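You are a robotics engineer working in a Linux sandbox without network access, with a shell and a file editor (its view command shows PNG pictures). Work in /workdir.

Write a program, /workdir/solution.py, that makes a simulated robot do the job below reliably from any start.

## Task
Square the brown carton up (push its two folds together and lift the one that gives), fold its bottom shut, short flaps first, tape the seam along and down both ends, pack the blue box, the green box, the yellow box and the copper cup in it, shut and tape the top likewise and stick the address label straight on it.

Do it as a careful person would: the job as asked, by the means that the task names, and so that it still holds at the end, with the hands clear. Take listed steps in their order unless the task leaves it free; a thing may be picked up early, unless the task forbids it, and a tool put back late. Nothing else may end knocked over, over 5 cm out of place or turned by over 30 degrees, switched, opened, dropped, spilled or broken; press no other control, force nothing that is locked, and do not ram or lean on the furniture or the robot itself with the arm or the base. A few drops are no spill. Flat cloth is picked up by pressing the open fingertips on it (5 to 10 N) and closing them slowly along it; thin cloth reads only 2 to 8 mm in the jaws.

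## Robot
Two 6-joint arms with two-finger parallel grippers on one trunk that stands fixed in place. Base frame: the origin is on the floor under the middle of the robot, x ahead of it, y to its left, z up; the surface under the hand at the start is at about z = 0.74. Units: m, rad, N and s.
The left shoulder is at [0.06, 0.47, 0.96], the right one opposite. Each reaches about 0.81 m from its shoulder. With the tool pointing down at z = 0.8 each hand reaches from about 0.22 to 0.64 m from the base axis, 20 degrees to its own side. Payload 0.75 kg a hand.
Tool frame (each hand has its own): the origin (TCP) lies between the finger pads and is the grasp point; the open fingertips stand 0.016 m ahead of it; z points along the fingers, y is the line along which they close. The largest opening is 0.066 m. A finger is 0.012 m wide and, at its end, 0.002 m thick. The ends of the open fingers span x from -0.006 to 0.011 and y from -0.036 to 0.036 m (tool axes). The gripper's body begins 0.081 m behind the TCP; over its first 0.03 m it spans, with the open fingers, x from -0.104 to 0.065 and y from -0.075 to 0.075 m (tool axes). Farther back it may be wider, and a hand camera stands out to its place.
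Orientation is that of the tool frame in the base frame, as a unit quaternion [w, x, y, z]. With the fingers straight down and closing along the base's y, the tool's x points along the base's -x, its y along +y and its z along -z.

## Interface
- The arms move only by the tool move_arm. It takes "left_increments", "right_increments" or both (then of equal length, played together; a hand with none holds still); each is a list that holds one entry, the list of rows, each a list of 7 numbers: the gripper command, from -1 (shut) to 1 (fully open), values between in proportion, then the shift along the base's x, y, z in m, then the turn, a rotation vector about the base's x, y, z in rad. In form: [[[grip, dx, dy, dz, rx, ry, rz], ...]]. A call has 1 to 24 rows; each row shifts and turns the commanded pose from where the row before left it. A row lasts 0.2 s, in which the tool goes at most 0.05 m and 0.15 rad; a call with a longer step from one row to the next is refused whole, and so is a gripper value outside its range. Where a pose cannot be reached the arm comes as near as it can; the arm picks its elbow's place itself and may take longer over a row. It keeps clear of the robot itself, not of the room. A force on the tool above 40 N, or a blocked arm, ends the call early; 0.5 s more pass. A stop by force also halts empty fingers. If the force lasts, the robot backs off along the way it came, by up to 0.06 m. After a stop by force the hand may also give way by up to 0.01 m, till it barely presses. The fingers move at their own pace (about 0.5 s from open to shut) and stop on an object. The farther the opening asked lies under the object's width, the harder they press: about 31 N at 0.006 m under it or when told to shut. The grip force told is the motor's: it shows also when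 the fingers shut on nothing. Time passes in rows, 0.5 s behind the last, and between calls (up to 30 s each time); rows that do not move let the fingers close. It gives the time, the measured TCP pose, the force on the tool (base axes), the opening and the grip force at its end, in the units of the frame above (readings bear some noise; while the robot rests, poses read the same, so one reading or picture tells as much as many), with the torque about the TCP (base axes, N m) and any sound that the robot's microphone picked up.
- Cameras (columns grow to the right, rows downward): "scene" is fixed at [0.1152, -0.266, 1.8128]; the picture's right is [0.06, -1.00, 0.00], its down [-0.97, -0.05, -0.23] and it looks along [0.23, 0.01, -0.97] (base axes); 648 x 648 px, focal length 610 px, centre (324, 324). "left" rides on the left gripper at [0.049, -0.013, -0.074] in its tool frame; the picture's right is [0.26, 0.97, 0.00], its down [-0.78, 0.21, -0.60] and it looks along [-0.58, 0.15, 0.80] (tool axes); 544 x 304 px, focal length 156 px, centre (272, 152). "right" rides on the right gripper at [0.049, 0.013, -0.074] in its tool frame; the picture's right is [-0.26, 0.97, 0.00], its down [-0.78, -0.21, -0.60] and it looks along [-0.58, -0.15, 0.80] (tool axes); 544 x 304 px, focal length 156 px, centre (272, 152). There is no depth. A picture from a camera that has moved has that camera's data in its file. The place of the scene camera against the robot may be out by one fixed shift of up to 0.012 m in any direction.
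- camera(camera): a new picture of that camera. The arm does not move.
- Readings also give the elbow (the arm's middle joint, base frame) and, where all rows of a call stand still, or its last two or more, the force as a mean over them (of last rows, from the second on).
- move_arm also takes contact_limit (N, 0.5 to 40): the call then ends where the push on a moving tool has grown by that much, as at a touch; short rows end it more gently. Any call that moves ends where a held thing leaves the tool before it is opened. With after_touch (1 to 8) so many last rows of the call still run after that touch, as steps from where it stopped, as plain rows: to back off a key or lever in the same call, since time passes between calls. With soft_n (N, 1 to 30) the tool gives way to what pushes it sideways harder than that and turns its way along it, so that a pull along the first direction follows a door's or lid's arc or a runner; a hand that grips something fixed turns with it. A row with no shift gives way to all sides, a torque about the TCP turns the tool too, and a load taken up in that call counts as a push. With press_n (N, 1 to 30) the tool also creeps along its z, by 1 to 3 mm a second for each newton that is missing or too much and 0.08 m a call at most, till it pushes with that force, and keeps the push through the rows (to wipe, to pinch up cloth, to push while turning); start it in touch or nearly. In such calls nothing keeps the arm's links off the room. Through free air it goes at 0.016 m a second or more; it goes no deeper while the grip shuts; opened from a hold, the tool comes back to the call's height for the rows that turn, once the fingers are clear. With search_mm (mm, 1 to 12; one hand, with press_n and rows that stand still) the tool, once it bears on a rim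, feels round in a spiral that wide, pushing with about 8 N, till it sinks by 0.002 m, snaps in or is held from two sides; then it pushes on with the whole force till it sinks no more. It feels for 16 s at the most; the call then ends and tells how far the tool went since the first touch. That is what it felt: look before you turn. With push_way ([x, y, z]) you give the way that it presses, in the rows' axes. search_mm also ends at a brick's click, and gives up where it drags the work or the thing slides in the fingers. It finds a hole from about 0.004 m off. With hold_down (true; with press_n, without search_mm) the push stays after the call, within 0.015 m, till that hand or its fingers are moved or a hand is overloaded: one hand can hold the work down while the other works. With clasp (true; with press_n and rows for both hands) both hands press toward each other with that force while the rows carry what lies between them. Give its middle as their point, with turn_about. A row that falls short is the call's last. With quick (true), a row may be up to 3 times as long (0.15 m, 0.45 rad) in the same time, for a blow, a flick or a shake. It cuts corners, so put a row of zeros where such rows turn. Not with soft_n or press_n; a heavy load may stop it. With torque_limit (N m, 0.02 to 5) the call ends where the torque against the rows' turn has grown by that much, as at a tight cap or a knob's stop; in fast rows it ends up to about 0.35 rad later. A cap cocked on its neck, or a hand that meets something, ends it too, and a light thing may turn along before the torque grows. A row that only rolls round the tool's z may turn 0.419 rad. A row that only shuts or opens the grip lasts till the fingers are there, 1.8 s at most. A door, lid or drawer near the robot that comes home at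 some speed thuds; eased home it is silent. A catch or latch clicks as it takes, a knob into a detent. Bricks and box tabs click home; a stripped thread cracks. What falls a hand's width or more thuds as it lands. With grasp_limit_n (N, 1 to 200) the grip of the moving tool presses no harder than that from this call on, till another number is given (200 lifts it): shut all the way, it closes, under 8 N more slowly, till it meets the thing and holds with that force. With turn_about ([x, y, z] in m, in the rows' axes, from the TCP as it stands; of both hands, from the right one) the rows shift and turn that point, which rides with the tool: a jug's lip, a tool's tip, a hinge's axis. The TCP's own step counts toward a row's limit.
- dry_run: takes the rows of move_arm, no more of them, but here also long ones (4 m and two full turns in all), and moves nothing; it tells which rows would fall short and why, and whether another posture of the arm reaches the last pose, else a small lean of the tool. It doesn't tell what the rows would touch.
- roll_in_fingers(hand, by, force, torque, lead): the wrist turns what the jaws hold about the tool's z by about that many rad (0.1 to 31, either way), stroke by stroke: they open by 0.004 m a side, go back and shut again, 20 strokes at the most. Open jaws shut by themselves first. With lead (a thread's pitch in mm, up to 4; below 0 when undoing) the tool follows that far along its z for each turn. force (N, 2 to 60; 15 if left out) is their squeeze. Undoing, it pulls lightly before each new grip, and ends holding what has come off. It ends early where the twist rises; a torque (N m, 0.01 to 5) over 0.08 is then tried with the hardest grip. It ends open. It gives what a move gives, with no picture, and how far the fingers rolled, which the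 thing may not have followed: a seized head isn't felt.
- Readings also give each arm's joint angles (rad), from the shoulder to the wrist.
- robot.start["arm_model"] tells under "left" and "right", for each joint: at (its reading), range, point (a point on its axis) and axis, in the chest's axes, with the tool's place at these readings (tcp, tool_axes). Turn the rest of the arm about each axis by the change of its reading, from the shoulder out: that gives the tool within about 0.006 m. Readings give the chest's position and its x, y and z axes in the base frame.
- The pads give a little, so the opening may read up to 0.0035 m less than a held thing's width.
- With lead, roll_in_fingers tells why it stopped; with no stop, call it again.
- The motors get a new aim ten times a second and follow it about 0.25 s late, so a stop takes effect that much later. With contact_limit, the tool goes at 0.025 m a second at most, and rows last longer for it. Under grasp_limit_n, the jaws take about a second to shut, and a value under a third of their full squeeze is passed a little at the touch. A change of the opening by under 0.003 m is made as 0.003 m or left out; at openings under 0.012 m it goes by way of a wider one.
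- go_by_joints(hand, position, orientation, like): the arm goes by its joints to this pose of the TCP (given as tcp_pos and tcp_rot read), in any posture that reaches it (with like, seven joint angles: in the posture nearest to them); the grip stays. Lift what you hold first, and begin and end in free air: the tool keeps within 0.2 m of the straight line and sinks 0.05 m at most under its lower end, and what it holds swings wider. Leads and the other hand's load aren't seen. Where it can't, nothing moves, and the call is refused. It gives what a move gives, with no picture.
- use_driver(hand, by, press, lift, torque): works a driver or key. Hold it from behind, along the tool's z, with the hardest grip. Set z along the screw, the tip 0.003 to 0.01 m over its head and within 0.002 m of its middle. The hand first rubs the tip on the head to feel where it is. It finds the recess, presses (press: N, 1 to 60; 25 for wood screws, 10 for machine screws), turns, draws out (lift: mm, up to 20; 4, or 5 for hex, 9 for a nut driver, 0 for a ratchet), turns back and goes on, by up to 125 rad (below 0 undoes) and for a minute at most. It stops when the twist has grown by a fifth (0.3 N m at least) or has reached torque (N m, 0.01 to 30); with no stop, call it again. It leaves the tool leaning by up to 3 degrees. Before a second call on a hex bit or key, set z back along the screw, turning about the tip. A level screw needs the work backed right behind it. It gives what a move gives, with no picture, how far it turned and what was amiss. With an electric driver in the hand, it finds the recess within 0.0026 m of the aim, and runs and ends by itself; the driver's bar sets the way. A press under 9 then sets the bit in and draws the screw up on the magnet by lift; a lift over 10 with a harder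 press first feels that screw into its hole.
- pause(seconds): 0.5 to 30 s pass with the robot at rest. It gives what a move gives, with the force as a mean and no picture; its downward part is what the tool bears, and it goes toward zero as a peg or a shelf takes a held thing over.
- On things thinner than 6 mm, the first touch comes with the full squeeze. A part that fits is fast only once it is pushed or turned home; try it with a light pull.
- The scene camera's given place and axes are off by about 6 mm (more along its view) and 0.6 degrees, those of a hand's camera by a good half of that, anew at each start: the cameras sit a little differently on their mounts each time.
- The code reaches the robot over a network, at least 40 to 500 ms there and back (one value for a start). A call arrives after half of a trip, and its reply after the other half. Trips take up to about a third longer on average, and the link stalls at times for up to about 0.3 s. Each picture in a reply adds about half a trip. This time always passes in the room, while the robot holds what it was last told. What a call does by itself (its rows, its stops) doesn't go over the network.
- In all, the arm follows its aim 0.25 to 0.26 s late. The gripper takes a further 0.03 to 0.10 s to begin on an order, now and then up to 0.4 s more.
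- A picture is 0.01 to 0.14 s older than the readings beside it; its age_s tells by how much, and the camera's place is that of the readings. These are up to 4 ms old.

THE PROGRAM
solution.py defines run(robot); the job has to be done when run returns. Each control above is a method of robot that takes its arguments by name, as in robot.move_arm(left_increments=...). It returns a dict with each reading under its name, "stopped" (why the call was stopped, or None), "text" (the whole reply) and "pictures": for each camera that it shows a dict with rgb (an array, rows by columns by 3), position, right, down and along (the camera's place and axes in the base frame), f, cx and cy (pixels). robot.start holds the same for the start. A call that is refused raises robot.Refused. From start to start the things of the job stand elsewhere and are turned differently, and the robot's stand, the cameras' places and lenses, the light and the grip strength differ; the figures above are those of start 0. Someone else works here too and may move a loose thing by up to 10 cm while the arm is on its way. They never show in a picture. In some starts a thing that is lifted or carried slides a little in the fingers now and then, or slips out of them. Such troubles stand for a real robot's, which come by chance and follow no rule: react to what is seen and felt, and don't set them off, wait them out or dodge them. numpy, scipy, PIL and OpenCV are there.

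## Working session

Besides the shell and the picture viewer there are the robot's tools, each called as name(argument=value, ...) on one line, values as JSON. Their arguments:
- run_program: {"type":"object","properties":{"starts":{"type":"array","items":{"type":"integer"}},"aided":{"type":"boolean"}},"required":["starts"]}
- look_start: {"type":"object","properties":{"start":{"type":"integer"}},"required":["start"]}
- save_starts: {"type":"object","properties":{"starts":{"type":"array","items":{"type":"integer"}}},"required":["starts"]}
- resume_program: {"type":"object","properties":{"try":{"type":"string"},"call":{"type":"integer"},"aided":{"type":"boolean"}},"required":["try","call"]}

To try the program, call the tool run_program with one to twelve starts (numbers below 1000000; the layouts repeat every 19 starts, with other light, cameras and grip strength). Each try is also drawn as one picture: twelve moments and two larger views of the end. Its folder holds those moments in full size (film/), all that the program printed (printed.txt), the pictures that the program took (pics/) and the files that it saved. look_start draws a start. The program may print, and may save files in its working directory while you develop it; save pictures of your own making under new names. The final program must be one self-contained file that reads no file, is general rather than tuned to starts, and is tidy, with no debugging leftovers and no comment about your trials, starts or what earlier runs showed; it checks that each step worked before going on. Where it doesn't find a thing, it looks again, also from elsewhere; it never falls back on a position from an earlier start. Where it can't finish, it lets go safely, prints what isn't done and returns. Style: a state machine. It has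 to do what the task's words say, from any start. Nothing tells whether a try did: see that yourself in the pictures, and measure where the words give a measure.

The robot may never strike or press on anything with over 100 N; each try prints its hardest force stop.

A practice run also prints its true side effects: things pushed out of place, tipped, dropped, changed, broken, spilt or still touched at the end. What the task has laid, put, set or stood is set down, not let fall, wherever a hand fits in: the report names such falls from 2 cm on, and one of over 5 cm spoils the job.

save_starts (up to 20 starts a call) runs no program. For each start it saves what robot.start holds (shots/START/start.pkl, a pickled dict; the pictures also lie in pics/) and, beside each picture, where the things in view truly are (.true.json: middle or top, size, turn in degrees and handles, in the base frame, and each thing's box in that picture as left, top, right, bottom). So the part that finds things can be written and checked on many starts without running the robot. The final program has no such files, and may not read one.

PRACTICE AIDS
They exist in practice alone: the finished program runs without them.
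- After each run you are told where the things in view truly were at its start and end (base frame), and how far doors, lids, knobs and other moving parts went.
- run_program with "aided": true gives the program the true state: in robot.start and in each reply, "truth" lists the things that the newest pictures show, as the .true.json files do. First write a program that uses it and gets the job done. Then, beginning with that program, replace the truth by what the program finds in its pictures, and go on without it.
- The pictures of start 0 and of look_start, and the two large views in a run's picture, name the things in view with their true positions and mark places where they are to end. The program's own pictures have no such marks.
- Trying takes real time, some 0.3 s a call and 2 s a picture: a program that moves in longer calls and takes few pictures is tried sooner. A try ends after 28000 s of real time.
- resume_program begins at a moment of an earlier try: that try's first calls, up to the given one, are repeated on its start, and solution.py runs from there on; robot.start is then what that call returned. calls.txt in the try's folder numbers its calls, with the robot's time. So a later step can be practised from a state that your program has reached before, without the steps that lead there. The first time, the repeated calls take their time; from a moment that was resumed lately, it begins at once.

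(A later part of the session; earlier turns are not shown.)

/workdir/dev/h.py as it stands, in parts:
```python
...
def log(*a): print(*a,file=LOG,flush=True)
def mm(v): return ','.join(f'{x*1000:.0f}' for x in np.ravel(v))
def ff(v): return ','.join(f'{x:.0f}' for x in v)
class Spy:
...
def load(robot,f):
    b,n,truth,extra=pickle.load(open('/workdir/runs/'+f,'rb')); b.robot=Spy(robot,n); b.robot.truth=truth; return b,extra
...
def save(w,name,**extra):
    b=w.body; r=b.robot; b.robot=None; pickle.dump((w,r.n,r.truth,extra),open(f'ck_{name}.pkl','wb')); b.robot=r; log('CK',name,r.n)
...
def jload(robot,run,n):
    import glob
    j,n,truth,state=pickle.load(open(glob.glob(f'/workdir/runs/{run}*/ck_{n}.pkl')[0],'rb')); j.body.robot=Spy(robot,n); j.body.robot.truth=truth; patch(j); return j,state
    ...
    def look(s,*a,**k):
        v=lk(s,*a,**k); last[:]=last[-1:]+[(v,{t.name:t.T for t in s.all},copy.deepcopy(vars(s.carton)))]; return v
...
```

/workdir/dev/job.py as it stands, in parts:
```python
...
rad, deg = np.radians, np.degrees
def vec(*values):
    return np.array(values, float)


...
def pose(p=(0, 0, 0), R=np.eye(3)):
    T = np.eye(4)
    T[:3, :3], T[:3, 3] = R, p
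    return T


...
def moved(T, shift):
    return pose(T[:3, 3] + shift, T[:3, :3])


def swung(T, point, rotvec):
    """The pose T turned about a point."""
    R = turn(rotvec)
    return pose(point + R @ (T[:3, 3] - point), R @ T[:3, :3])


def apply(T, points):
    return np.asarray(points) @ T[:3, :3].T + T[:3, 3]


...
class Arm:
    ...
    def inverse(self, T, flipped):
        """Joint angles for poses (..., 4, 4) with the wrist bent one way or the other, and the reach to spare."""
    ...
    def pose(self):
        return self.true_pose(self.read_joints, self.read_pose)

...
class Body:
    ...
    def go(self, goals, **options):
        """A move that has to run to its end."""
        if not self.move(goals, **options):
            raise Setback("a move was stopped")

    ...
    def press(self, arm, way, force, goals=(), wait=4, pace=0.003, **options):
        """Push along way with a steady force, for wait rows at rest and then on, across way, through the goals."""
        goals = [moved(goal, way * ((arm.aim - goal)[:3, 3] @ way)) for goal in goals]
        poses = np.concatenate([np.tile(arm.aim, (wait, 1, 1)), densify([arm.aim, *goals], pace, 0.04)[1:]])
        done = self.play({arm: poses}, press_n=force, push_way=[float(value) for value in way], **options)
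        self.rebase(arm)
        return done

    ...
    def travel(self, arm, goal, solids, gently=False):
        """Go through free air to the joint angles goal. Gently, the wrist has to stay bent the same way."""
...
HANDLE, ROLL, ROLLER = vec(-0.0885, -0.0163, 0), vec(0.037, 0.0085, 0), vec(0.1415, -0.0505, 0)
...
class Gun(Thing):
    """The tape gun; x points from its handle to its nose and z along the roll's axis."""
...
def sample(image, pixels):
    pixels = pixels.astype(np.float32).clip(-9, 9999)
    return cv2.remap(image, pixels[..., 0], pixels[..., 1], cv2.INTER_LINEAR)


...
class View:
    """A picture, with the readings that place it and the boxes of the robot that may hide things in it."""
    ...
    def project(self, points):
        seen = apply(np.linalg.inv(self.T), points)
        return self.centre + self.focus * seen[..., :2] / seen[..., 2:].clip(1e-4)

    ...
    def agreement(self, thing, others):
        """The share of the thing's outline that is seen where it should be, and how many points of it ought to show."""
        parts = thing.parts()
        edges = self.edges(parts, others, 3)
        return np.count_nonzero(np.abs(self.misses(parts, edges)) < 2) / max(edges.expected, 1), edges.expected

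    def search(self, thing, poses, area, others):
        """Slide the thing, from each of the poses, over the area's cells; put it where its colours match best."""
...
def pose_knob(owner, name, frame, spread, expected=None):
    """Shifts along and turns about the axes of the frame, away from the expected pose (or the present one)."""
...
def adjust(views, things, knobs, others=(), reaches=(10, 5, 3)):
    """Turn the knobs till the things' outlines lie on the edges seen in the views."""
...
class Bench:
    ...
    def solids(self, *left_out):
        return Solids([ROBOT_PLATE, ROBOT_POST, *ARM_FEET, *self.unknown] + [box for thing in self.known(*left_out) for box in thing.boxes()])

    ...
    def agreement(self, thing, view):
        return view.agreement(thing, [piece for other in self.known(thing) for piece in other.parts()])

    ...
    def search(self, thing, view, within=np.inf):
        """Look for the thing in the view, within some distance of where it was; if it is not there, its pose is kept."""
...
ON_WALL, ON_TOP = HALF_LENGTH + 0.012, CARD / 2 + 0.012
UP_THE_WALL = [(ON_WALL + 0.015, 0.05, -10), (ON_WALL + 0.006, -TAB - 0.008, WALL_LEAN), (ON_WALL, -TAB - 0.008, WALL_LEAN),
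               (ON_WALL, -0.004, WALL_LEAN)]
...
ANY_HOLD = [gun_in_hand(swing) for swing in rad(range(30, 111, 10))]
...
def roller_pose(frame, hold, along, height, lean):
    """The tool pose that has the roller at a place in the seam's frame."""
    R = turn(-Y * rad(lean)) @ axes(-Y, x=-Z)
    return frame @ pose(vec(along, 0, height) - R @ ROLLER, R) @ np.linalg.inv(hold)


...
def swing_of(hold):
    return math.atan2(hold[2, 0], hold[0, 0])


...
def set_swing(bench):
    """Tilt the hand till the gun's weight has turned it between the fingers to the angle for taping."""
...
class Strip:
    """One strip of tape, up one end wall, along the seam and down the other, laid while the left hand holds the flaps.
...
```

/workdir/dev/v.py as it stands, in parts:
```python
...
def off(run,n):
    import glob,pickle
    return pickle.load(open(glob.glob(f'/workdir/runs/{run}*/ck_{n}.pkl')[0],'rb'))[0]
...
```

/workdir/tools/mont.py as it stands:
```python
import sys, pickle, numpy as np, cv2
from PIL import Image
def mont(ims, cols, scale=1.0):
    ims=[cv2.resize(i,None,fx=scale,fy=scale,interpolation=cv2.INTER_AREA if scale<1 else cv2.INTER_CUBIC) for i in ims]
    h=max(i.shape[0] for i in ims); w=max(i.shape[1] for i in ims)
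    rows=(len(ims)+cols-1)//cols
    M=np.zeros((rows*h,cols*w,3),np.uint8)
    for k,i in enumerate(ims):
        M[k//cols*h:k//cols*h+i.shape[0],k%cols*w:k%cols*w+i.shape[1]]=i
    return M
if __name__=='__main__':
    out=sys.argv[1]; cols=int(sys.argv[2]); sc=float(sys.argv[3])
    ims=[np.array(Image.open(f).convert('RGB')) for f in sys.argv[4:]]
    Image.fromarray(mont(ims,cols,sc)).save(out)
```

```bash
cd /workdir; cat runs/127_start59/log.txt | cut -c1-200 | sed -n '/fold_short/,/^601/p' | head -70; python3 tools/mont.py view/a.png 3 0.8 runs/127_start58/p_sb7.png runs/127_start59/p_sb485.png runs/127_start59/p_sb526.png runs/127_start59/p_tab0.png runs/127_start59/p_tab1.png runs/127_start59/p_sb848.png
```

```text
242 fold_short
    243 seen C(430,-116) y-91 r90 a93/93 s0,0,0,0 l-4,-1,-1,-4 [] err cart(1,-0;-1)
  > 243 pinch_and_lead left
284 fold_short
    289 seen C(373,-107) y-73 r0 a90/90 s0,0,0,0 l-3,2,-0,2 [] err cart(1,-1;-0)
  ! 319 move_arm stopped in row 1 (left hand): the arm was blocked (hand on something outside); the command []
325 fold_long
    331 seen C(370,-106) y-73 r0 a88/87 s90,90,0,0 l-4,1,-1,1 [lb93 rb94] err cart(-0,0;-1)
  > 331 pinch_and_lead right
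354 fold_long
    359 seen C(360,-223) y-42 r0 a90/90 s90,90,0,0 l-2,1,1,0 [lb88 rb88] err cart(1,-0;-1)
415 fetch_gun
   gun 430 swing 76 rv -1,0,2 roller 339,-113,-76 err 1,-4,8 w 22
430 tape
   gun 433 swing 75 rv -1,0,2 roller 214,-243,-27 err -3,3,6 w 22
   gun 436 swing 68 rv 1,-0,2 roller 474,-175,126 err 1,-3,-1 w 22
   gun 439 swing 58 rv 1,0,2 roller 484,-170,154 err -1,-2,-1 w 22
   gun 442 swing 36 rv 2,0,1 roller 455,-179,174 err -2,-2,-0 w 22
   gun 446 swing 59 rv 0,0,2 roller 41,-301,-4 err -1,1,1 w 22
   gun 450 swing 47 rv 1,0,2 roller 488,-167,191 err 1,-2,-0 w 22
   gun 453 swing 47 rv 1,0,1 roller 271,-237,18 err -0,-1,-0 w 22
   gun 456 swing 49 rv 1,0,2 roller 146,1,47 err 2,-1,-2 w 22
    459 ['heard: rip']
    461 ['heard: rip']
   gun 466 swing 48 rv 6,-0,-1 roller 153,3,27 err -2,-5,-0 w 23
    469 ['heard: rip, rip, rip, rip']
   gun 471 swing 52 rv 0,0,2 roller 35,18,12 err 2,1,-1 w 22
    472 ['heard: rip']
   gun 480 swing 53 rv -1,0,2 roller 12,7,10 err 1,1,-1 w 22
    481 ['heard: rip, rip']
    482 ['heard: rip, rip']
   gun 484 swing 52 rv -1,0,2 roller -61,-5,11 err 2,0,-1 w 22
  SETBACK 485 the tape does not run ['tape', 'along_the_top', 'roll']
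    489 ['heard: snap']
489 tape
   gun 491 swing 55 rv -1,-0,0 roller 136,-274,-13 err 1,0,-0 w 22
   gun 494 swing 52 rv -1,-0,0 roller 421,-188,88 err -1,-1,0 w 22
   gun 497 swing 53 rv -1,-0,0 roller 454,-177,127 err -0,-1,-1 w 22
   gun 499 swing 44 rv -1,-0,-0 roller 456,-180,151 err 0,-1,-0 w 21
   gun 502 swing 45 rv -0,-0,0 roller 284,-233,34 err -1,-0,2 w 22
   gun 505 swing 45 rv -1,0,-1 roller 150,6,55 err 0,-1,-1 w 22
    511 ['heard: rip']
    513 ['heard: rip']
   gun 518 swing 47 rv 3,-0,-3 roller 154,28,33 err -2,-4,3 w 23
    522 ['heard: rip']
   gun 524 swing 50 rv -1,-0,0 roller 41,21,12 err 1,0,-1 w 22
  SETBACK 526 the tape does not run ['tape', 'along_the_top', 'roll']
    528 ['heard: snap, rip']
530 tape
    531 ['heard: snap']
   gun 532 swing 59 rv -0,0,0 roller 174,-244,-16 err -0,0,0 w 22
   gun 535 swing 56 rv -1,-0,0 roller 454,-142,93 err -1,-1,0 w 22
   gun 538 swing 53 rv -1,-0,0 roller 491,-127,151 err -1,-1,-1 w 22
   gun 540 swing 44 rv -1,-0,-0 roller 492,-129,174 err 0,-1,0 w 22
   gun 543 swing 44 rv -1,-0,-0 roller 307,-200,34 err 1,-2,-0 w 22
   gun 546 swing 44 rv -1,-0,-1 roller 154,-2,57 err 1,-2,-1 w 22
    554 ['heard: rip']
    556 ['heard: rip']
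   gun 561 swing 47 rv 5,-0,-2 roller 161,50,34 err -2,-4,3 w 23
    565 ['heard: rip, rip, rip, rip']
   gun 567 swing 49 rv -0,0,2 roller 35,17,12 err 1,0,-1 w 22
    568 ['heard: rip, rip']
   gun 578 swing 47 rv -5,0,5 roller -9,-5,11 err 1,1,-1 w 23
    580 ['heard: rip, rip, rip']
   gun 582 swing 45 rv -4,0,5 roller -60,-8,12 err 3,1,-1 w 23
    583 ['heard: rip, rip']
    586 ['heard: rip']
   gun 590 swing 48 rv 0,0,2 roller -130,12,38 err 0,1,-1 w 22
    597 ['heard: rip']
    598 ['heard: snap']
```

View /workdir/view/a.png

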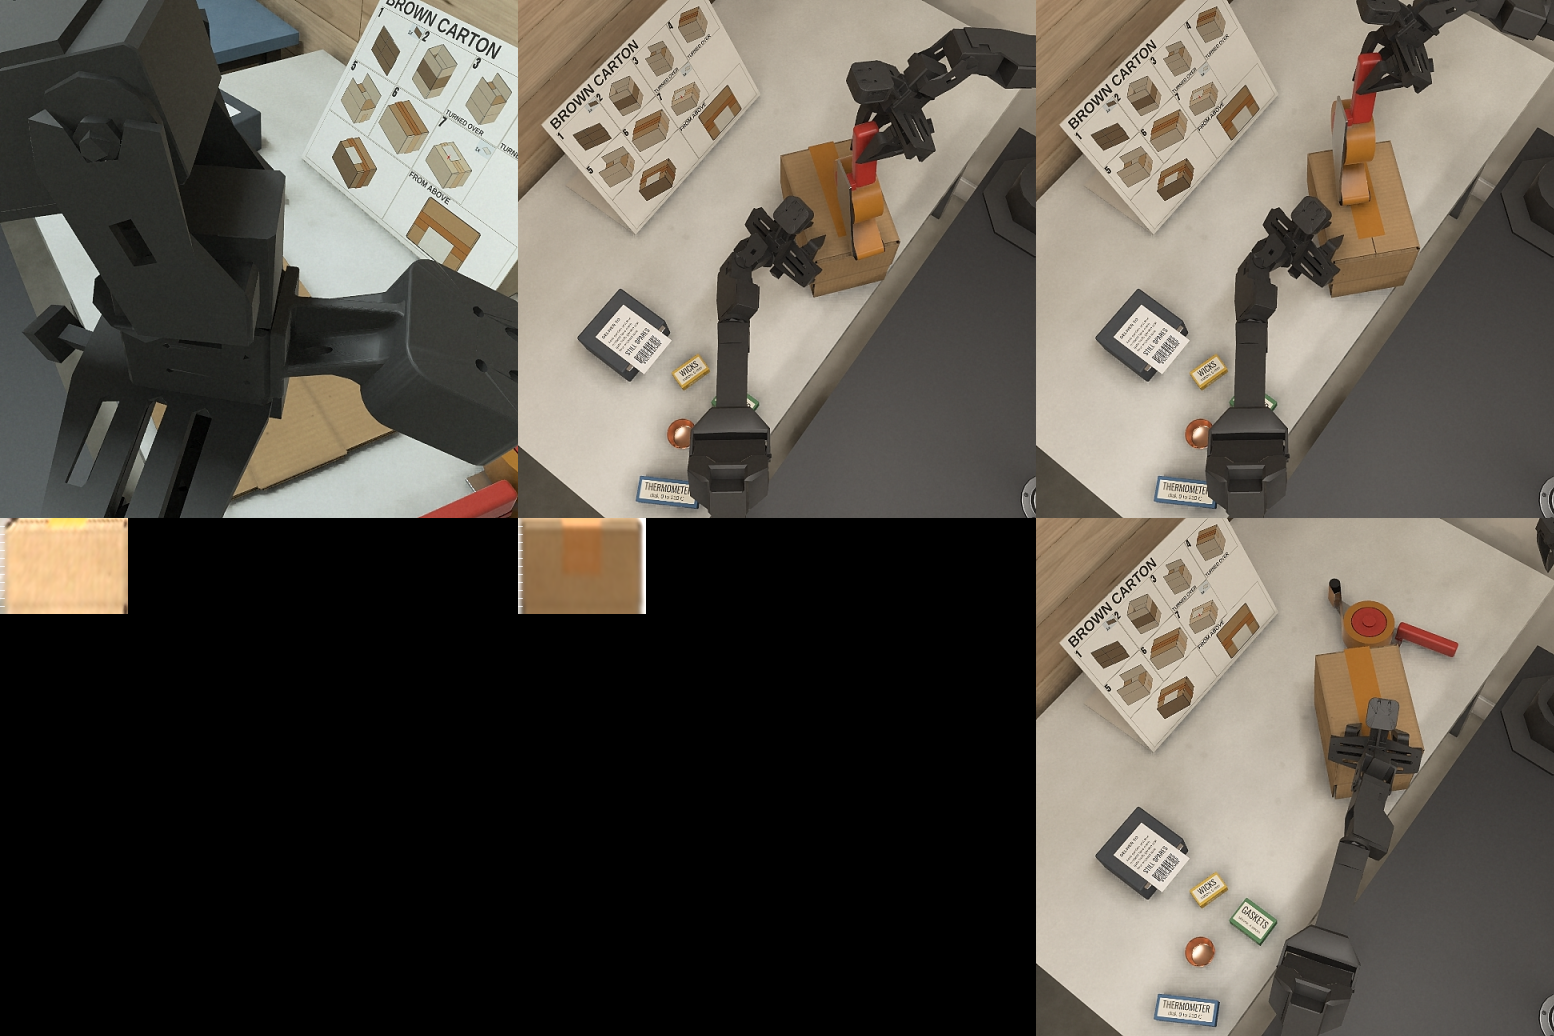

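```bash
cd /workdir; ls shots | tr '\n' ' '; echo; python3 - <<'E'
import json,glob,re
import numpy as np
seen={}
for f in glob.glob('runs/*/pics/000_scene.json')+glob.glob('shots/*/pics/000_scene.json'):
    s=int(re.search(r'start(\d+)',f).group(1)) if 'runs' in f else int(f.split('/')[1])
    if s in seen: continue
    seen[s]=json.load(open(f))
for s in sorted(seen):
    d=seen[s]; 
    if s==0: print(d.keys())
    print(s,s%19,np.round(d['position'],2),np.round(d['along'],2),round(d['f']), end=' | ' if s%2==0 else '\n')
E
```

```text
0 1 10 11 12 13 14 15 16 17 18 2 3 4 5 6 7 8 9 
dict_keys(['position', 'right', 'down', 'along', 'f', 'cx', 'cy', 'age_s'])
0 0 [ 0.12 -0.27  1.81] [ 0.23  0.01 -0.97] 610 | 1 1 [0.27 0.07 1.75] [ 0.08 -0.12 -0.99] 549
2 2 [0.25 0.08 1.77] [ 0.15 -0.18 -0.97] 625 | 3 3 [ 0.09 -0.3   1.7 ] [ 0.27  0.27 -0.92] 623
4 4 [ 0.1  -0.09  1.73] [ 0.23  0.08 -0.97] 578 | 5 5 [-0.02 -0.06  2.09] [ 0.28  0.05 -0.96] 890
6 6 [0.05 0.16 1.71] [ 0.36 -0.15 -0.92] 697 | 7 7 [0.08 0.03 2.13] [ 0.22 -0.06 -0.97] 852
8 8 [-0.01 -0.05  1.72] [ 0.35 -0.02 -0.94] 723 | 9 9 [0.1  0.41 1.55] [ 0.19 -0.49 -0.85] 772
10 10 [ 0.01 -0.15  1.72] [ 0.36  0.06 -0.93] 787 | 11 11 [-0.09 -0.17  2.04] [ 0.34  0.15 -0.93] 788
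12 12 [ 0.18 -0.22  1.72] [ 0.16  0.06 -0.99] 654 | 13 13 [0.03 0.02 2.1 ] [ 0.26 -0.06 -0.96] 890
14 14 [ 0.05 -0.09  1.79] [ 0.31 -0.04 -0.95] 756 | 15 15 [0.11 0.21 1.7 ] [ 0.24 -0.26 -0.94] 616
16 16 [-0.03  0.11  2.27] [ 0.33 -0.14 -0.93] 890 | 17 17 [ 0.18 -0.07  1.76] [ 0.16  0.01 -0.99] 697
18 18 [0.18 0.08 1.82] [ 0.1  -0.07 -0.99] 571 | 19 0 [-0.08 -0.35  2.11] [ 0.33  0.09 -0.94] 886
21 2 [ 0.23 -0.02  1.77] [ 0.18 -0.01 -0.98] 727
22 3 [-0.08 -0.32  2.01] [ 0.35  0.22 -0.91] 890 | 24 5 [0.05 0.06 1.74] [ 0.36 -0.05 -0.93] 718 | 29 10 [-0.05  0.24  2.03] [ 0.33 -0.25 -0.91] 890
30 11 [ 0.01 -0.01  1.72] [ 0.36  0.05 -0.93] 640 | 39 1 [-0.08 -0.17  2.02] [ 0.37  0.13 -0.92] 835
40 2 [0.26 0.11 1.76] [ 0.13 -0.22 -0.97] 636 | 42 4 [ 0.16 -0.07  1.75] [ 0.15  0.04 -0.99] 592 | 44 6 [ 0.14 -0.49  1.59] [ 0.24  0.51 -0.83] 580 | 45 7 [0.14 0.11 1.76] [ 0.26 -0.14 -0.96] 571
46 8 [ 0.16 -0.16  1.77] [ 0.2   0.05 -0.98] 750 | 50 12 [ 0.26 -0.33  1.71] [ 0.1   0.23 -0.97] 590 | 54 16 [ 0.1  -0.01  1.94] [ 0.27  0.06 -0.96] 461 | 58 1 [ 0.17 -0.72  1.4 ] [ 0.35  0.65 -0.68] 839 | 59 2 [0.1  0.32 2.05] [ 0.23 -0.31 -0.92] 890
61 4 [ 0.17 -0.1   1.75] [ 0.15  0.08 -0.99] 513
63 6 [ 0.17 -0.05  1.76] [ 0.18  0.03 -0.98] 743
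64 7 [-0.13 -0.22  2.06] [ 0.4   0.1  -0.91] 887 | 65 8 [ 0.18 -0.12  1.77] [ 0.19  0.   -0.98] 591
73 16 [ 0.33 -0.79  1.53] [ 0.16  0.63 -0.76] 605
```

```bash
cd /workdir; cat dev/v.py | head -70; cat > tools/top.py <<'E'
"""top.py out run:n ... rectified seam views from setback checkpoints (scene picture taken at the setback)"""
import sys,glob,pickle; sys.path.insert(0,'/workdir/dev')
from job import *
from PIL import Image
ims=[]
for a in sys.argv[2:]:
    run,n=a.split(':'); d=glob.glob(f'/workdir/runs/{run}*')[0]
    j,_,truth,last=pickle.load(open(f'{d}/ck_sb{n}.pkl','rb')); w=j.bench
    P=pickle.load(open(f'{d}/p_sb{n}.pkl','rb'))['P']; v=View(w.cameras[None],P,[])
    G=np.array([[(u,y,0.002) for u in np.arange(-.16,.16,.0007)] for y in np.arange(.11,-.11,-.0007)])
    im=(sample(v.rgb,v.project(apply(w.carton.seam_frame,G)))*250).clip(0,255).astype(np.uint8)
    for u in np.arange(-.1,.101,.02): im[:8,int((u+.16)/.0007)]=(0,0,255)
    ims.append(im)
Image.fromarray(np.hstack(ims)).save(sys.argv[1])
E
tools/py tools/top.py view/a.png 127_start59:485 127_start59:526 127_start59:714; sed -n '/fetch_gun/,$p' runs/127_start65/log.txt | cut -c1-150 | head -50
```

```text
from job import *
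import pickle,time,sys
from PIL import Image
sys.path.insert(0,'/workdir/tools'); from mont import mont
np.set_printoptions(precision=2,suppress=True,linewidth=200)
def mm(v): return ','.join(f'{x*1000:.1f}' for x in np.ravel(v))
def draw(view,things,scale=2,reach=3,others=()):
    im=cv2.resize((view.rgb*200).clip(0,255).astype(np.uint8),None,fx=scale,fy=scale,interpolation=cv2.INTER_CUBIC)
    for t in things:
        oth=[p for o in (*things,*others) if o is not t for p in o.parts()]
        for u in view.outline(t.parts(),oth)[2]: cv2.circle(im,tuple(np.int32((u+.5)*scale)),1,(255,0,255),-1)
        for u in view.edges(t.parts(),oth,reach).pixels: cv2.circle(im,tuple(np.int32((u+.5)*scale)),1,(0,255,0),-1)
    return im
def views_of(D):
    arms={s:Arm(s) for s in SIDES}; cams={'scene':Camera(),**{s:Camera(arms[s]) for s in SIDES}}; V=[]
    for d in D:
        for s,a in arms.items(): a.read_joints=d['q'][s]; a.read_pose=d['T'][s]; a.opening=d['w'][s]
        V.append(View(cams[d['cam']],d['P'],[ROBOT_PLATE]+[b for s,a in arms.items() if s!=d['cam'] for b in a.boxes()]))
    return arms,cams,V
def terr(t,Tt):
    n={'carton':'brown carton','tape gun':'red tape gun'}.get(t.name,t.name)
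    if n not in Tt: return '-'
    off=90 if 'feeder' in n else 0
    return f"{t.name[:4]}({mm(t.T[:2,3]-Tt[n]['centre'][:2])};{deg(wrap(bearing(t.T[:3,0])-rad(Tt[n]['yaw']+off),math.pi)):.1f})"
def true_things(Tt):
    c=Tt['brown carton']; P={n:vec(*t['centre']) for n,t in Tt.items() if 'centre' in t}
    y0=rad(c['yaw']); C=Carton(angle=FLAT); C.T=resting(*c["centre"][:2],y0,ON_FRONT)
    nm={'brown carton':C.wall(True,-1),'brown carton back wall':C.wall(True,1),'brown carton left wall':C.wall(False,-1),'brown carton right wall':C.wall(False,1)}
    for w,l,s in(('front',1,-1),('back',1,1),('left',0,-1),('right',0,1)):
        for e,en in((BOTTOM,'bottom'),(TOP,'top')): nm[f'brown carton {w} {en} flap']=C.flap(bool(l),e,s)@pose(Z*FLAP/2)
    A=np.array([(C.T@T)[:3,3] for n,T in nm.items() if n in P]); B=np.array([P[n] for n in nm if n in P])
    a,b=A-A.mean(0),B-B.mean(0); th=math.atan2(np.cross(a,b)[:,2].sum(),(a*b)[:,:2].sum())
    C.T=moved(swung(C.T,A.mean(0),Z*th),flat(B.mean(0)-A.mean(0))); C.res=apply(np.linalg.inv(C.T),B)-np.array([T[:3,3] for n,T in nm.items() if n in P])
    items=make_items()
    for i in items: i.T=i.at(*Tt[i.name]['centre'][:2],rad(Tt[i.name]['yaw']))
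    F=Feeder(); t=Tt['label feeder']; F.T=F.at(*t['centre'][:2],rad(t['yaw']-90))
    G=Gun(); t=Tt['red tape gun']; G.T=G.at(*t['centre'][:2],rad(t['yaw']))
    return C,items,F,G
def mm(v): return ','.join(f'{x*1000:.0f}' for x in np.ravel(v))
def why(arm,path,solids,opening=None,load=NO_LOAD,fl=False):
    q,sp=arm.inverse(np.array(path),fl); q=np.unwrap(q,axis=0); g=arm.clearance(q,solids,opening,load)
    print(' spare',mm(sp),'\n gap',mm(g)); [print(f' q{i+1}',','.join(f'{v:.0f}' for v in deg(q[:,i]))) for i in(3,4,5)]
def off(run,n):
    import glob,pickle
    return pickle.load(open(glob.glob(f'/workdir/runs/{run}*/ck_{n}.pkl')[0],'rb'))[0]
def vj(s,k): return pickle.load(open(f'/tmp/vj_{s}_{k}.pkl','rb'))
def desc(w): print(' '.join(f"{t.name[:4]}({mm(t.T[:2,3])};{deg(bearing(t.T[:3,0])):.0f})" for t in w.known()),'edge',mm([w.near_edge]))
450 fetch_gun
   gun 464 swing 75 rv -2,0,4 roller 335,-190,-72 err -8,-8,9 w 22
464 tape
   gun 467 swing 78 rv -1,-0,-1 roller 247,-249,-36 err -0,-11,-2 w 22
   gun 470 swing 68 rv -0,0,1 roller 487,-174,126 err -3,-8,-2 w 22
   gun 473 swing 58 rv 0,0,1 roller 499,-174,170 err -7,-5,-3 w 22
   gun 475 swing 49 rv -0,0,-0 roller 509,-169,210 err -2,-6,-1 w 22
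   gun 478 swing 41 rv 2,0,2 roller 258,-248,38 err -5,-6,1 w 22
   gun 481 swing 40 rv 1,0,2 roller 149,-10,61 err -4,-8,0 w 22
    485 ['heard: rip']
    487 ['heard: rip']
   gun 492 swing 40 rv -0,0,-2 roller 143,-1,28 err -4,-7,-1 w 22
    496 ['heard: rip, rip, rip']
   gun 498 swing 40 rv -2,-0,-1 roller 53,9,11 err -2,-5,-1 w 22
    499 ['heard: rip, rip, rip']
   gun 507 swing 33 rv -4,-0,3 roller 1,-21,24 err -6,-7,7 w 22
    508 ['heard: rip']
    509 ['heard: rip, rip']
   gun 511 swing 28 rv -3,-0,2 roller -56,-18,25 err -6,-5,9 w 22
    512 ['heard: rip, rip, rip']
    515 ['heard: rip']
   gun 519 swing 32 rv 1,0,2 roller -130,13,32 err -4,-2,-0 w 22
    523 ['heard: rip']
    524 ['heard: rip']
  SETBACK 527 the tape is not cut ['tape', 'cut']
    530 ['heard: snap']
531 tape
   gun 533 swing 37 rv 2,0,3 roller 115,-299,19 err -9,-2,4 w 22
   gun 536 swing 44 rv 1,0,2 roller 154,-279,5 err -6,-5,-0 w 22
   gun 539 swing 44 rv 1,0,2 roller 255,-255,32 err -7,-5,0 w 22
   gun 542 swing 41 rv -2,-0,1 roller 130,-9,56 err -7,-8,2 w 22
  SETBACK 561 the tape does not take ['tape', 'up_the_wall']
565 tape
   gun 567 swing 47 rv 1,0,2 roller 83,-294,6 err -5,-3,1 w 22
   gun 570 swing 47 rv 1,0,2 roller 236,-260,23 err -7,-6,-0 w 22
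   gun 573 swing 45 rv -2,-0,0 roller 134,-15,58 err -6,-7,1 w 22
  SETBACK 592 the tape does not take ['tape', 'up_the_wall']
  ! 599 move_arm  ['right hand out of reach, approached as far as the arm can: row 4 (row 4: the arm is stretched; short by 0.007 m and 0.0 rad)']
599 return_gun
  SETBACK 606 the tape gun is not seen in the hand ['return_gun', 'lay_gun', 'watch', 'watch_gun']
607 END return_gun cart(40,-39;-1) labe(-0,-6;-1) gree(2,-3;-1) yell(-1,-2;0) blue(0,0;-1) copp(-0,-4;58) leaf(-1,-11;-3)
608  address(470,185,815)y-90t0 blue(265,305,756)y70t0 copper(315,197,761)y-57t0 green(362,281,754)y-29t0 yellow(413,352,752)y150t0
real 681 s
```

View /workdir/view/a.png

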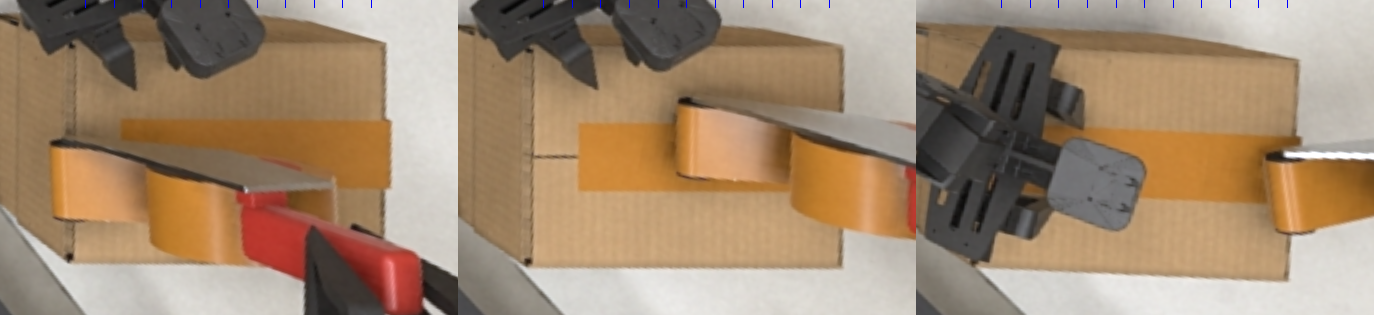

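```bash
cd /workdir
cat >> dev/h.py <<'E'

def roller_state(j,look=True):
    w=j.bench; a=j.body.right; h=WG(w) if look else w.gun.hold; G=np.linalg.inv(w.carton.seam_frame)@a.pose@h; d=G[:3,0]; ax=-G[:3,2]
    return '(%s) ln%.0f tl%.0f yw%.0f sw%.0f'%(mm(apply(G,ROLLER)),deg(math.atan2(d[0],-d[2])),deg(math.asin(ax[2])),deg(math.atan2(-ax[0],ax[1])),deg(swing_of(h)))
WG=J.watch_gun
def heard(b):
    h,b.heard=b.heard,[]; return ''.join(x[0] for x in h) or '-'
E
cat > solution.py <<'E'
import sys; sys.path.insert(0,'/workdir/dev')
from h import *
def run(robot):
    j,s=jload(robot,'127_start59',430); w=j.bench; b=j.body; a=b.right
    set_swing(w); S=Strip(w); S.look()
    b.travel(a,a.inverse(S.at(UP_THE_WALL[0])[0],False)[0],w.solids(),gently=True)
    trials=[(y,0,0,10) for y in(0,10,-10,16,-16,22,-22,30)]+[(0,t,0,10) for t in(6,-6,12,-12)]+[(0,0,y,10) for y in(15,-15,28)]+[(0,0,0,f) for f in(4,7,16)]
    for y,t,yw,f in trials:
        try:
            def at(u,h=ON_TOP):
                F=w.carton.seam_frame; T=roller_pose(F,w.gun.hold,u,h,-5); p=apply(F,vec(u,0,h))
                return moved(swung(swung(T,p,F[:3,0]*rad(t)),p,Z*rad(yw)),F[:3,1]*y/1000)
            S.look(); b.go({a:at(.1,.06)},pace=.012,spin=.05,fix=1); S.look(); b.go({a:at(.1,ON_TOP+.012)},pace=.006,fix=2,within=.002); heard(b)
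            out=[roller_state(j)]
            b.press(a,-Z,f,wait=10,hold_down=True); out+=[heard(b),roller_state(j),'F'+ff(a.force[2:])]
            for u in .07,.04:
                b.press(a,-Z,f,[at(u)],wait=2,hold_down=True); out+=[heard(b),roller_state(j),'F'+ff(a.force[2:])]
            b.go({a:moved(a.aim,Z*.03)},pace=.006); b.go({a:moved(a.aim,Z*.1)},pace=.012); out+=[heard(b)]
            log('T',(y,t,yw,f),*out)
        except Setback as e: log('T',(y,t,yw,f),e)
E
```

```text
(no output)
```

resume_program(try="127_start59", call=430, aided=true)

```text
start 59: the program crashed; ended at 684 s after 9 calls; force stops 0; side effects: spares carton back bottom is still touched; spares carton front bottom is still touched; picture: runs/128_start59/film.png
truly, at the start (base frame, m): brown carton middle [0.42, -0.125, 0.742], turned -90.0 degrees; blue box middle [0.539, 0.047, 0.756], turned -13.0 degrees; brown carton inside top [0.375, -0.125, 0.818], turned -90.0 degrees; green box middle [0.354, 0.036, 0.754], turned -15.0 degrees; yellow box middle [0.414, 0.164, 0.752], turned -107.0 degrees; copper cup middle [0.351, 0.262, 0.761], turned -135.0 degrees; address label middle [0.52, 0.185, 0.815], turned -90.0 degrees; brown carton left bottom flap middle [0.335, -0.09, 0.748], turned to 0.0 degrees (shut 90.0, open 0.0); brown carton front bottom flap middle [0.331, -0.125, 0.742], turned to 0.0 degrees (shut 90.0, open 0.0); brown carton left wall middle [0.42, -0.09, 0.748], turned to 2.0 degrees (shut 90.0, open 0.0); brown carton back bottom flap middle [0.331, -0.275, 0.751], turned to 0.0 degrees (shut 90.0, open 0.0); brown carton left top flap middle [0.505, -0.09, 0.748], turned to 0.0 degrees (shut 90.0, open 0.0); brown carton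 back wall middle [0.42, -0.275, 0.751], turned to 178.0 degrees (shut 90.0, open 0.0); brown carton front top flap middle [0.509, -0.125, 0.742], turned to 0.0 degrees (shut 90.0, open 0.0); label feeder middle [0.546, 0.185, 0.777], turned -90.0 degrees; brown carton back top flap middle [0.509, -0.275, 0.751], turned to 0.0 degrees (shut 90.0, open 0.0)
truly, at the end (base frame, m): brown carton middle [0.31, -0.282, 0.866], turned -39.0 degrees; blue box middle [0.31, 0.351, 0.756], turned -150.0 degrees; brown carton inside top [0.358, -0.222, 0.911], turned -39.0 degrees; green box middle [0.312, 0.162, 0.754], turned 180.0 degrees; yellow box middle [0.414, 0.164, 0.752], turned -107.0 degrees; copper cup middle [0.351, 0.262, 0.761], turned -135.0 degrees; address label middle [0.52, 0.185, 0.815], turned -90.0 degrees; brown carton left bottom flap middle [0.301, -0.176, 0.913], turned to 90.0 degrees (shut 90.0, open 0.0); brown carton back bottom flap middle [0.383, -0.192, 0.917], turned to 90.3 degrees (shut 90.0, open 0.0); brown carton left wall middle [0.271, -0.152, 0.866], turned to 89.8 degrees (shut 90.0, open 0.0); brown carton front bottom flap middle [0.334, -0.252, 0.917], turned to 90.0 degrees (shut 90.0, open 0.0); brown carton back wall middle [0.406, -0.162, 0.866], turned to 90.2 degrees (shut 90.0, open 0.0); brown carton right bottom flap middle [0.416, -0.268, 0.913], turned to 90.0 degrees (shut 90.0, open 0.0); brown carton left top flap middle [0.271, -0.152, 0.781], turned to 0.0 degrees (shut 90.0, open 0.0); brown carton back top flap middle [0.405, -0.164, 0.778], turned to 3.4 degrees (shut 90.0, open 0.0); brown carton front top flap middle [0.313, -0.279, 0.778], turned to 5.6 degrees (shut 90.0, open 0.0)
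truly, parts that move: brown carton left bottom flap turns from 90 (shut) to 0 (open) degrees: 0 at the start, 0 to 150.6 on the way, 90 at the end; brown carton front bottom flap turns from 90 (shut) to 0 (open) degrees: 0 at the start, -1.6 to 90.3 on the way, 90 at the end; brown carton left wall turns from 90 (shut) to 0 (open) degrees: 2 at the start, 2 to 135 on the way, 89.8 at the end; brown carton back bottom flap turns from 90 (shut) to 0 (open) degrees: 0 at the start, -8.6 to 90.3 on the way, 90.3 at the end; brown carton left top flap turns from 90 (shut) to 0 (open) degrees: 0 at the start, 0 to 0 on the way, 0 at the end; brown carton back wall turns from 90 (shut) to 0 (open) degrees: 178 at the start, 45 to 178 on the way, 90.2 at the end; brown carton front top flap turns from 90 (shut) to 0 (open) degrees: 0 at the start, -1.4 to 9.3 on the way, 5.6 at the end; brown carton back top flap turns from 90 (shut) to 0 (open) degrees: 0 at the start, 0 to 3.4 on the way, 3.4 at the end
Traceback (most recent call last):
  File "solution.py", line 5, in run
    set_swing(w); S=Strip(w); S.look()
    ~~~~~~~~~^^^
  File "/workdir/dev/job.py", line 2018, in set_swing
    body.go({arm: tilted(min(SQUARE - GUN_SWING + side * held_by_friction, rad(86)))}, spin=0.05, fix=1, within=0.01)
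    ~~~~~~~^^^^^^^^^^^^^^^^^^^^^^^^^^^^^^^^^^^^^^^^^^^^^^^^^^^^^^^^^^^^^^^^^^^^^^^^^^^^^^^^^^^^^^^^^^^^^^^^^^^^^^^^^^
  File "/workdir/dev/job.py", line 478, in go
    raise Setback("a move was stopped")
job.Setback: a move was stopped
```

```bash
cd /workdir; grep -v heard runs/128*/log.txt | cut -c1-260
```

```text
  ! 439 move_arm stopped in row 4 (right hand): the held thing left the tool; the commanded pose is now the []
```

```bash
cd /workdir; ls runs/128*/pics | tail -8; tail -12 runs/128*/calls.txt | cut -c1-200; sed -n '/^673/,/^699/p' runs/127_start73/log.txt | cut -c1-200; sed -n 685,695p runs/127_start73/calls.txt | cut -c1-200; ls runs/127_start73/pics | grep right.png | tail -8 | tr '\n' ' '
```

```text
477_right.json
477_right.png
481_right.json
481_right.png
484_right.json
484_right.png
486_right.json
486_right.png
428 656.6 s move_arm
429 662.1 s move_arm
430 662.4 s camera
431 668.1 s move_arm
432 671.8 s move_arm
433 672.1 s camera
434 677.1 s move_arm
435 678.1 s move_arm
436 678.3 s camera
437 680.6 s move_arm
438 680.9 s camera
439 683.7 s move_arm
673 fetch_gun
   gun 687 swing 59 rv 0,0,1 roller 473,-203,-94 err -2,-5,2 w 22
687 tape
   gun 690 swing 71 rv 0,-0,1 roller 202,-260,-29 err -2,-2,-1 w 22
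  ! 691 move_arm stopped in row 16 (right hand): the held thing left the tool; the commanded pose is now th []
    691 ['heard: thud, thud']
  SETBACK 691 a move was stopped ['tape', 'set_swing', 'go']
699 check_flaps
685 1169.2 s move_arm
686 1174.8 s move_arm
687 1175.1 s camera
688 1181.8 s move_arm
689 1184.8 s move_arm
690 1185.1 s camera
691 1190.5 s move_arm
692 1190.9 s camera
693 1192.9 s move_arm
694 1194.4 s move_arm
695 1196.0 s move_arm
055_right.png 058_right.png 210_right.png 722_right.png 730_right.png 733_right.png 770_right.png 807_right.png 
```

```bash
cd /workdir; ls runs/128*/pics | grep png | tr '\n' ' ' | cut -c1-600; echo; ls runs/128*/film; python3 tools/mont.py view/a.png 3 0.9 $(ls runs/128*/pics/*right.png | tail -4) runs/127_start73/pics/730_right.png runs/127_start73/pics/733_right.png
```

```text
477_right.png 481_right.png 484_right.png 486_right.png 

00_0s.png
01_29s.png
02_52s.png
03_85s.png
04_112s.png
05_160s.png
06_201s.png
07_256s.png
08_318s.png
09_457s.png
10_568s.png
11_684s.png
```

View /workdir/view/a.png

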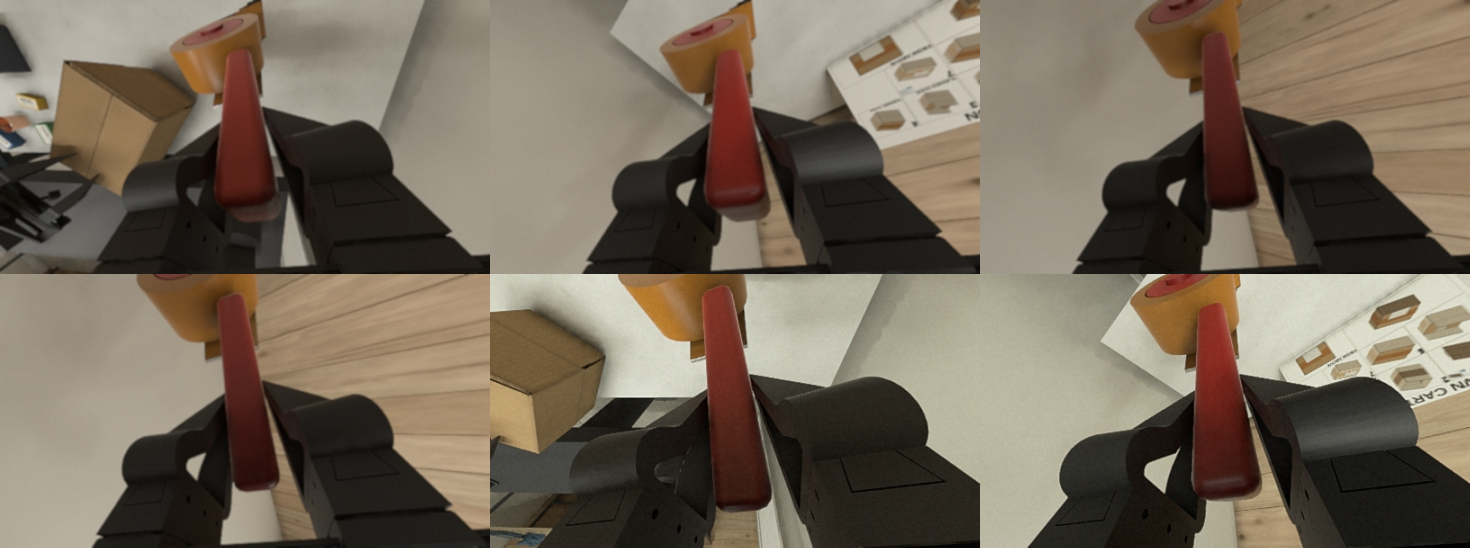

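```bash
cd /workdir; cat > tools/holds.py <<'E'
"""holds.py run ck first last : gun-in-hand for the right pictures"""
import sys,glob,pickle,json; sys.path.insert(0,'/workdir/dev')
from v import *
def holds(run,ckrun,n,lo=0,hi=9999):
    w=off(ckrun,n).bench; arm=w.body.right; out=[]
    for f in sorted(glob.glob(f'/workdir/runs/{run}*/pics/*_right.png'),key=lambda f:int(f.split('/')[-1].split('_')[0])):
        k=int(f.split('/')[-1].split('_')[0])
        if not lo<=k<=hi: continue
        P=json.load(open(f[:-3]+'json')); P['rgb']=np.array(Image.open(f))[...,:3]; v=View(w.cameras[arm],P,[]); gun=Gun(); fits=[]
        for g in ANY_HOLD:
            gun.T=arm.pose@g; adjust([v],[gun],[pose_knob(gun,'T',arm.pose,(.008,.002,.008,.05,.15,.05))],reaches=(16,8,4,3)); fits.append((v.agreement(gun,[])[0],np.linalg.inv(arm.pose)@gun.T))
        s,h=max(fits,key=lambda f:f[0])
        if s>.5:
            p=apply(np.linalg.inv(h),vec(.003,0,.008)); out.append(f"{k}:sw{deg(swing_of(h)):.0f}({p[0]*1000:.0f},{p[2]*1000:.0f})")
    print(run,*out)
if __name__=='__main__':
    holds('128_','127_start59',430); holds('127_start59','127_start59',430,470,640); holds('127_start73','127_start73',687,725,735); holds('127_start65','127_start65',464,490,660)
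E
tools/py tools/holds.py
```

```text
128_ 477:sw76(-83,-12) 481:sw82(-93,-5) 484:sw68(-98,-11) 486:sw57(-96,-10)
127_start59 472:sw75(-85,-11) 476:sw68(-98,-11) 479:sw57(-96,-10) 482:sw35(-94,-6) 486:sw58(-98,-9) 490:sw47(-98,-10) 493:sw47(-96,-11) 496:sw47(-98,-10) 506:sw48(-97,-11) 511:sw48(-100,-8) 520:sw51(-100,-10) 524:sw50(-100,-10) 531:sw55(-100,-9) 534:sw53(-100,-8) 537:sw56(-100,-11) 539:sw42(-99,-6) 542:sw44(-97,-9) 545:sw46(-100,-10) 558:sw48(-99,-12) 564:sw49(-102,-10) 572:sw59(-102,-11) 575:sw56(-101,-10) 578:sw52(-100,-9) 580:sw42(-101,-6) 583:sw42(-99,-9) 586:sw46(-102,-11) 601:sw48(-100,-11) 607:sw45(-99,-9) 618:sw44(-99,-8) 622:sw43(-99,-9) 630:sw48(-100,-11)
127_start73 730:sw59(-88,-12) 733:sw71(-92,-11)
127_start65 503:sw75(-81,-8) 506:sw78(-92,-5) 510:sw68(-93,-8) 513:sw60(-92,-13) 515:sw47(-90,-9) 518:sw41(-91,-9) 521:sw45(-95,-13) 532:sw41(-93,-9) 538:sw42(-95,-11) 547:sw33(-86,-5) 551:sw36(-94,-10) 559:sw34(-92,-8) 573:sw37(-93,-8) 576:sw43(-94,-7) 579:sw44(-93,-9) 582:sw39(-89,-5) 607:sw47(-95,-8) 610:sw47(-95,-7) 613:sw44(-86,-10)
```

```bash
cd /workdir; python3 -c "
from PIL import Image
im=Image.open('runs/128_start59/film.png'); print(im.size); w,h=im.size
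im.crop((0,int(h*.55),w,h)).resize((1300,int(1300*h*.45/w))).save('view/a.png')"
```

```text
(1280, 1000)
```

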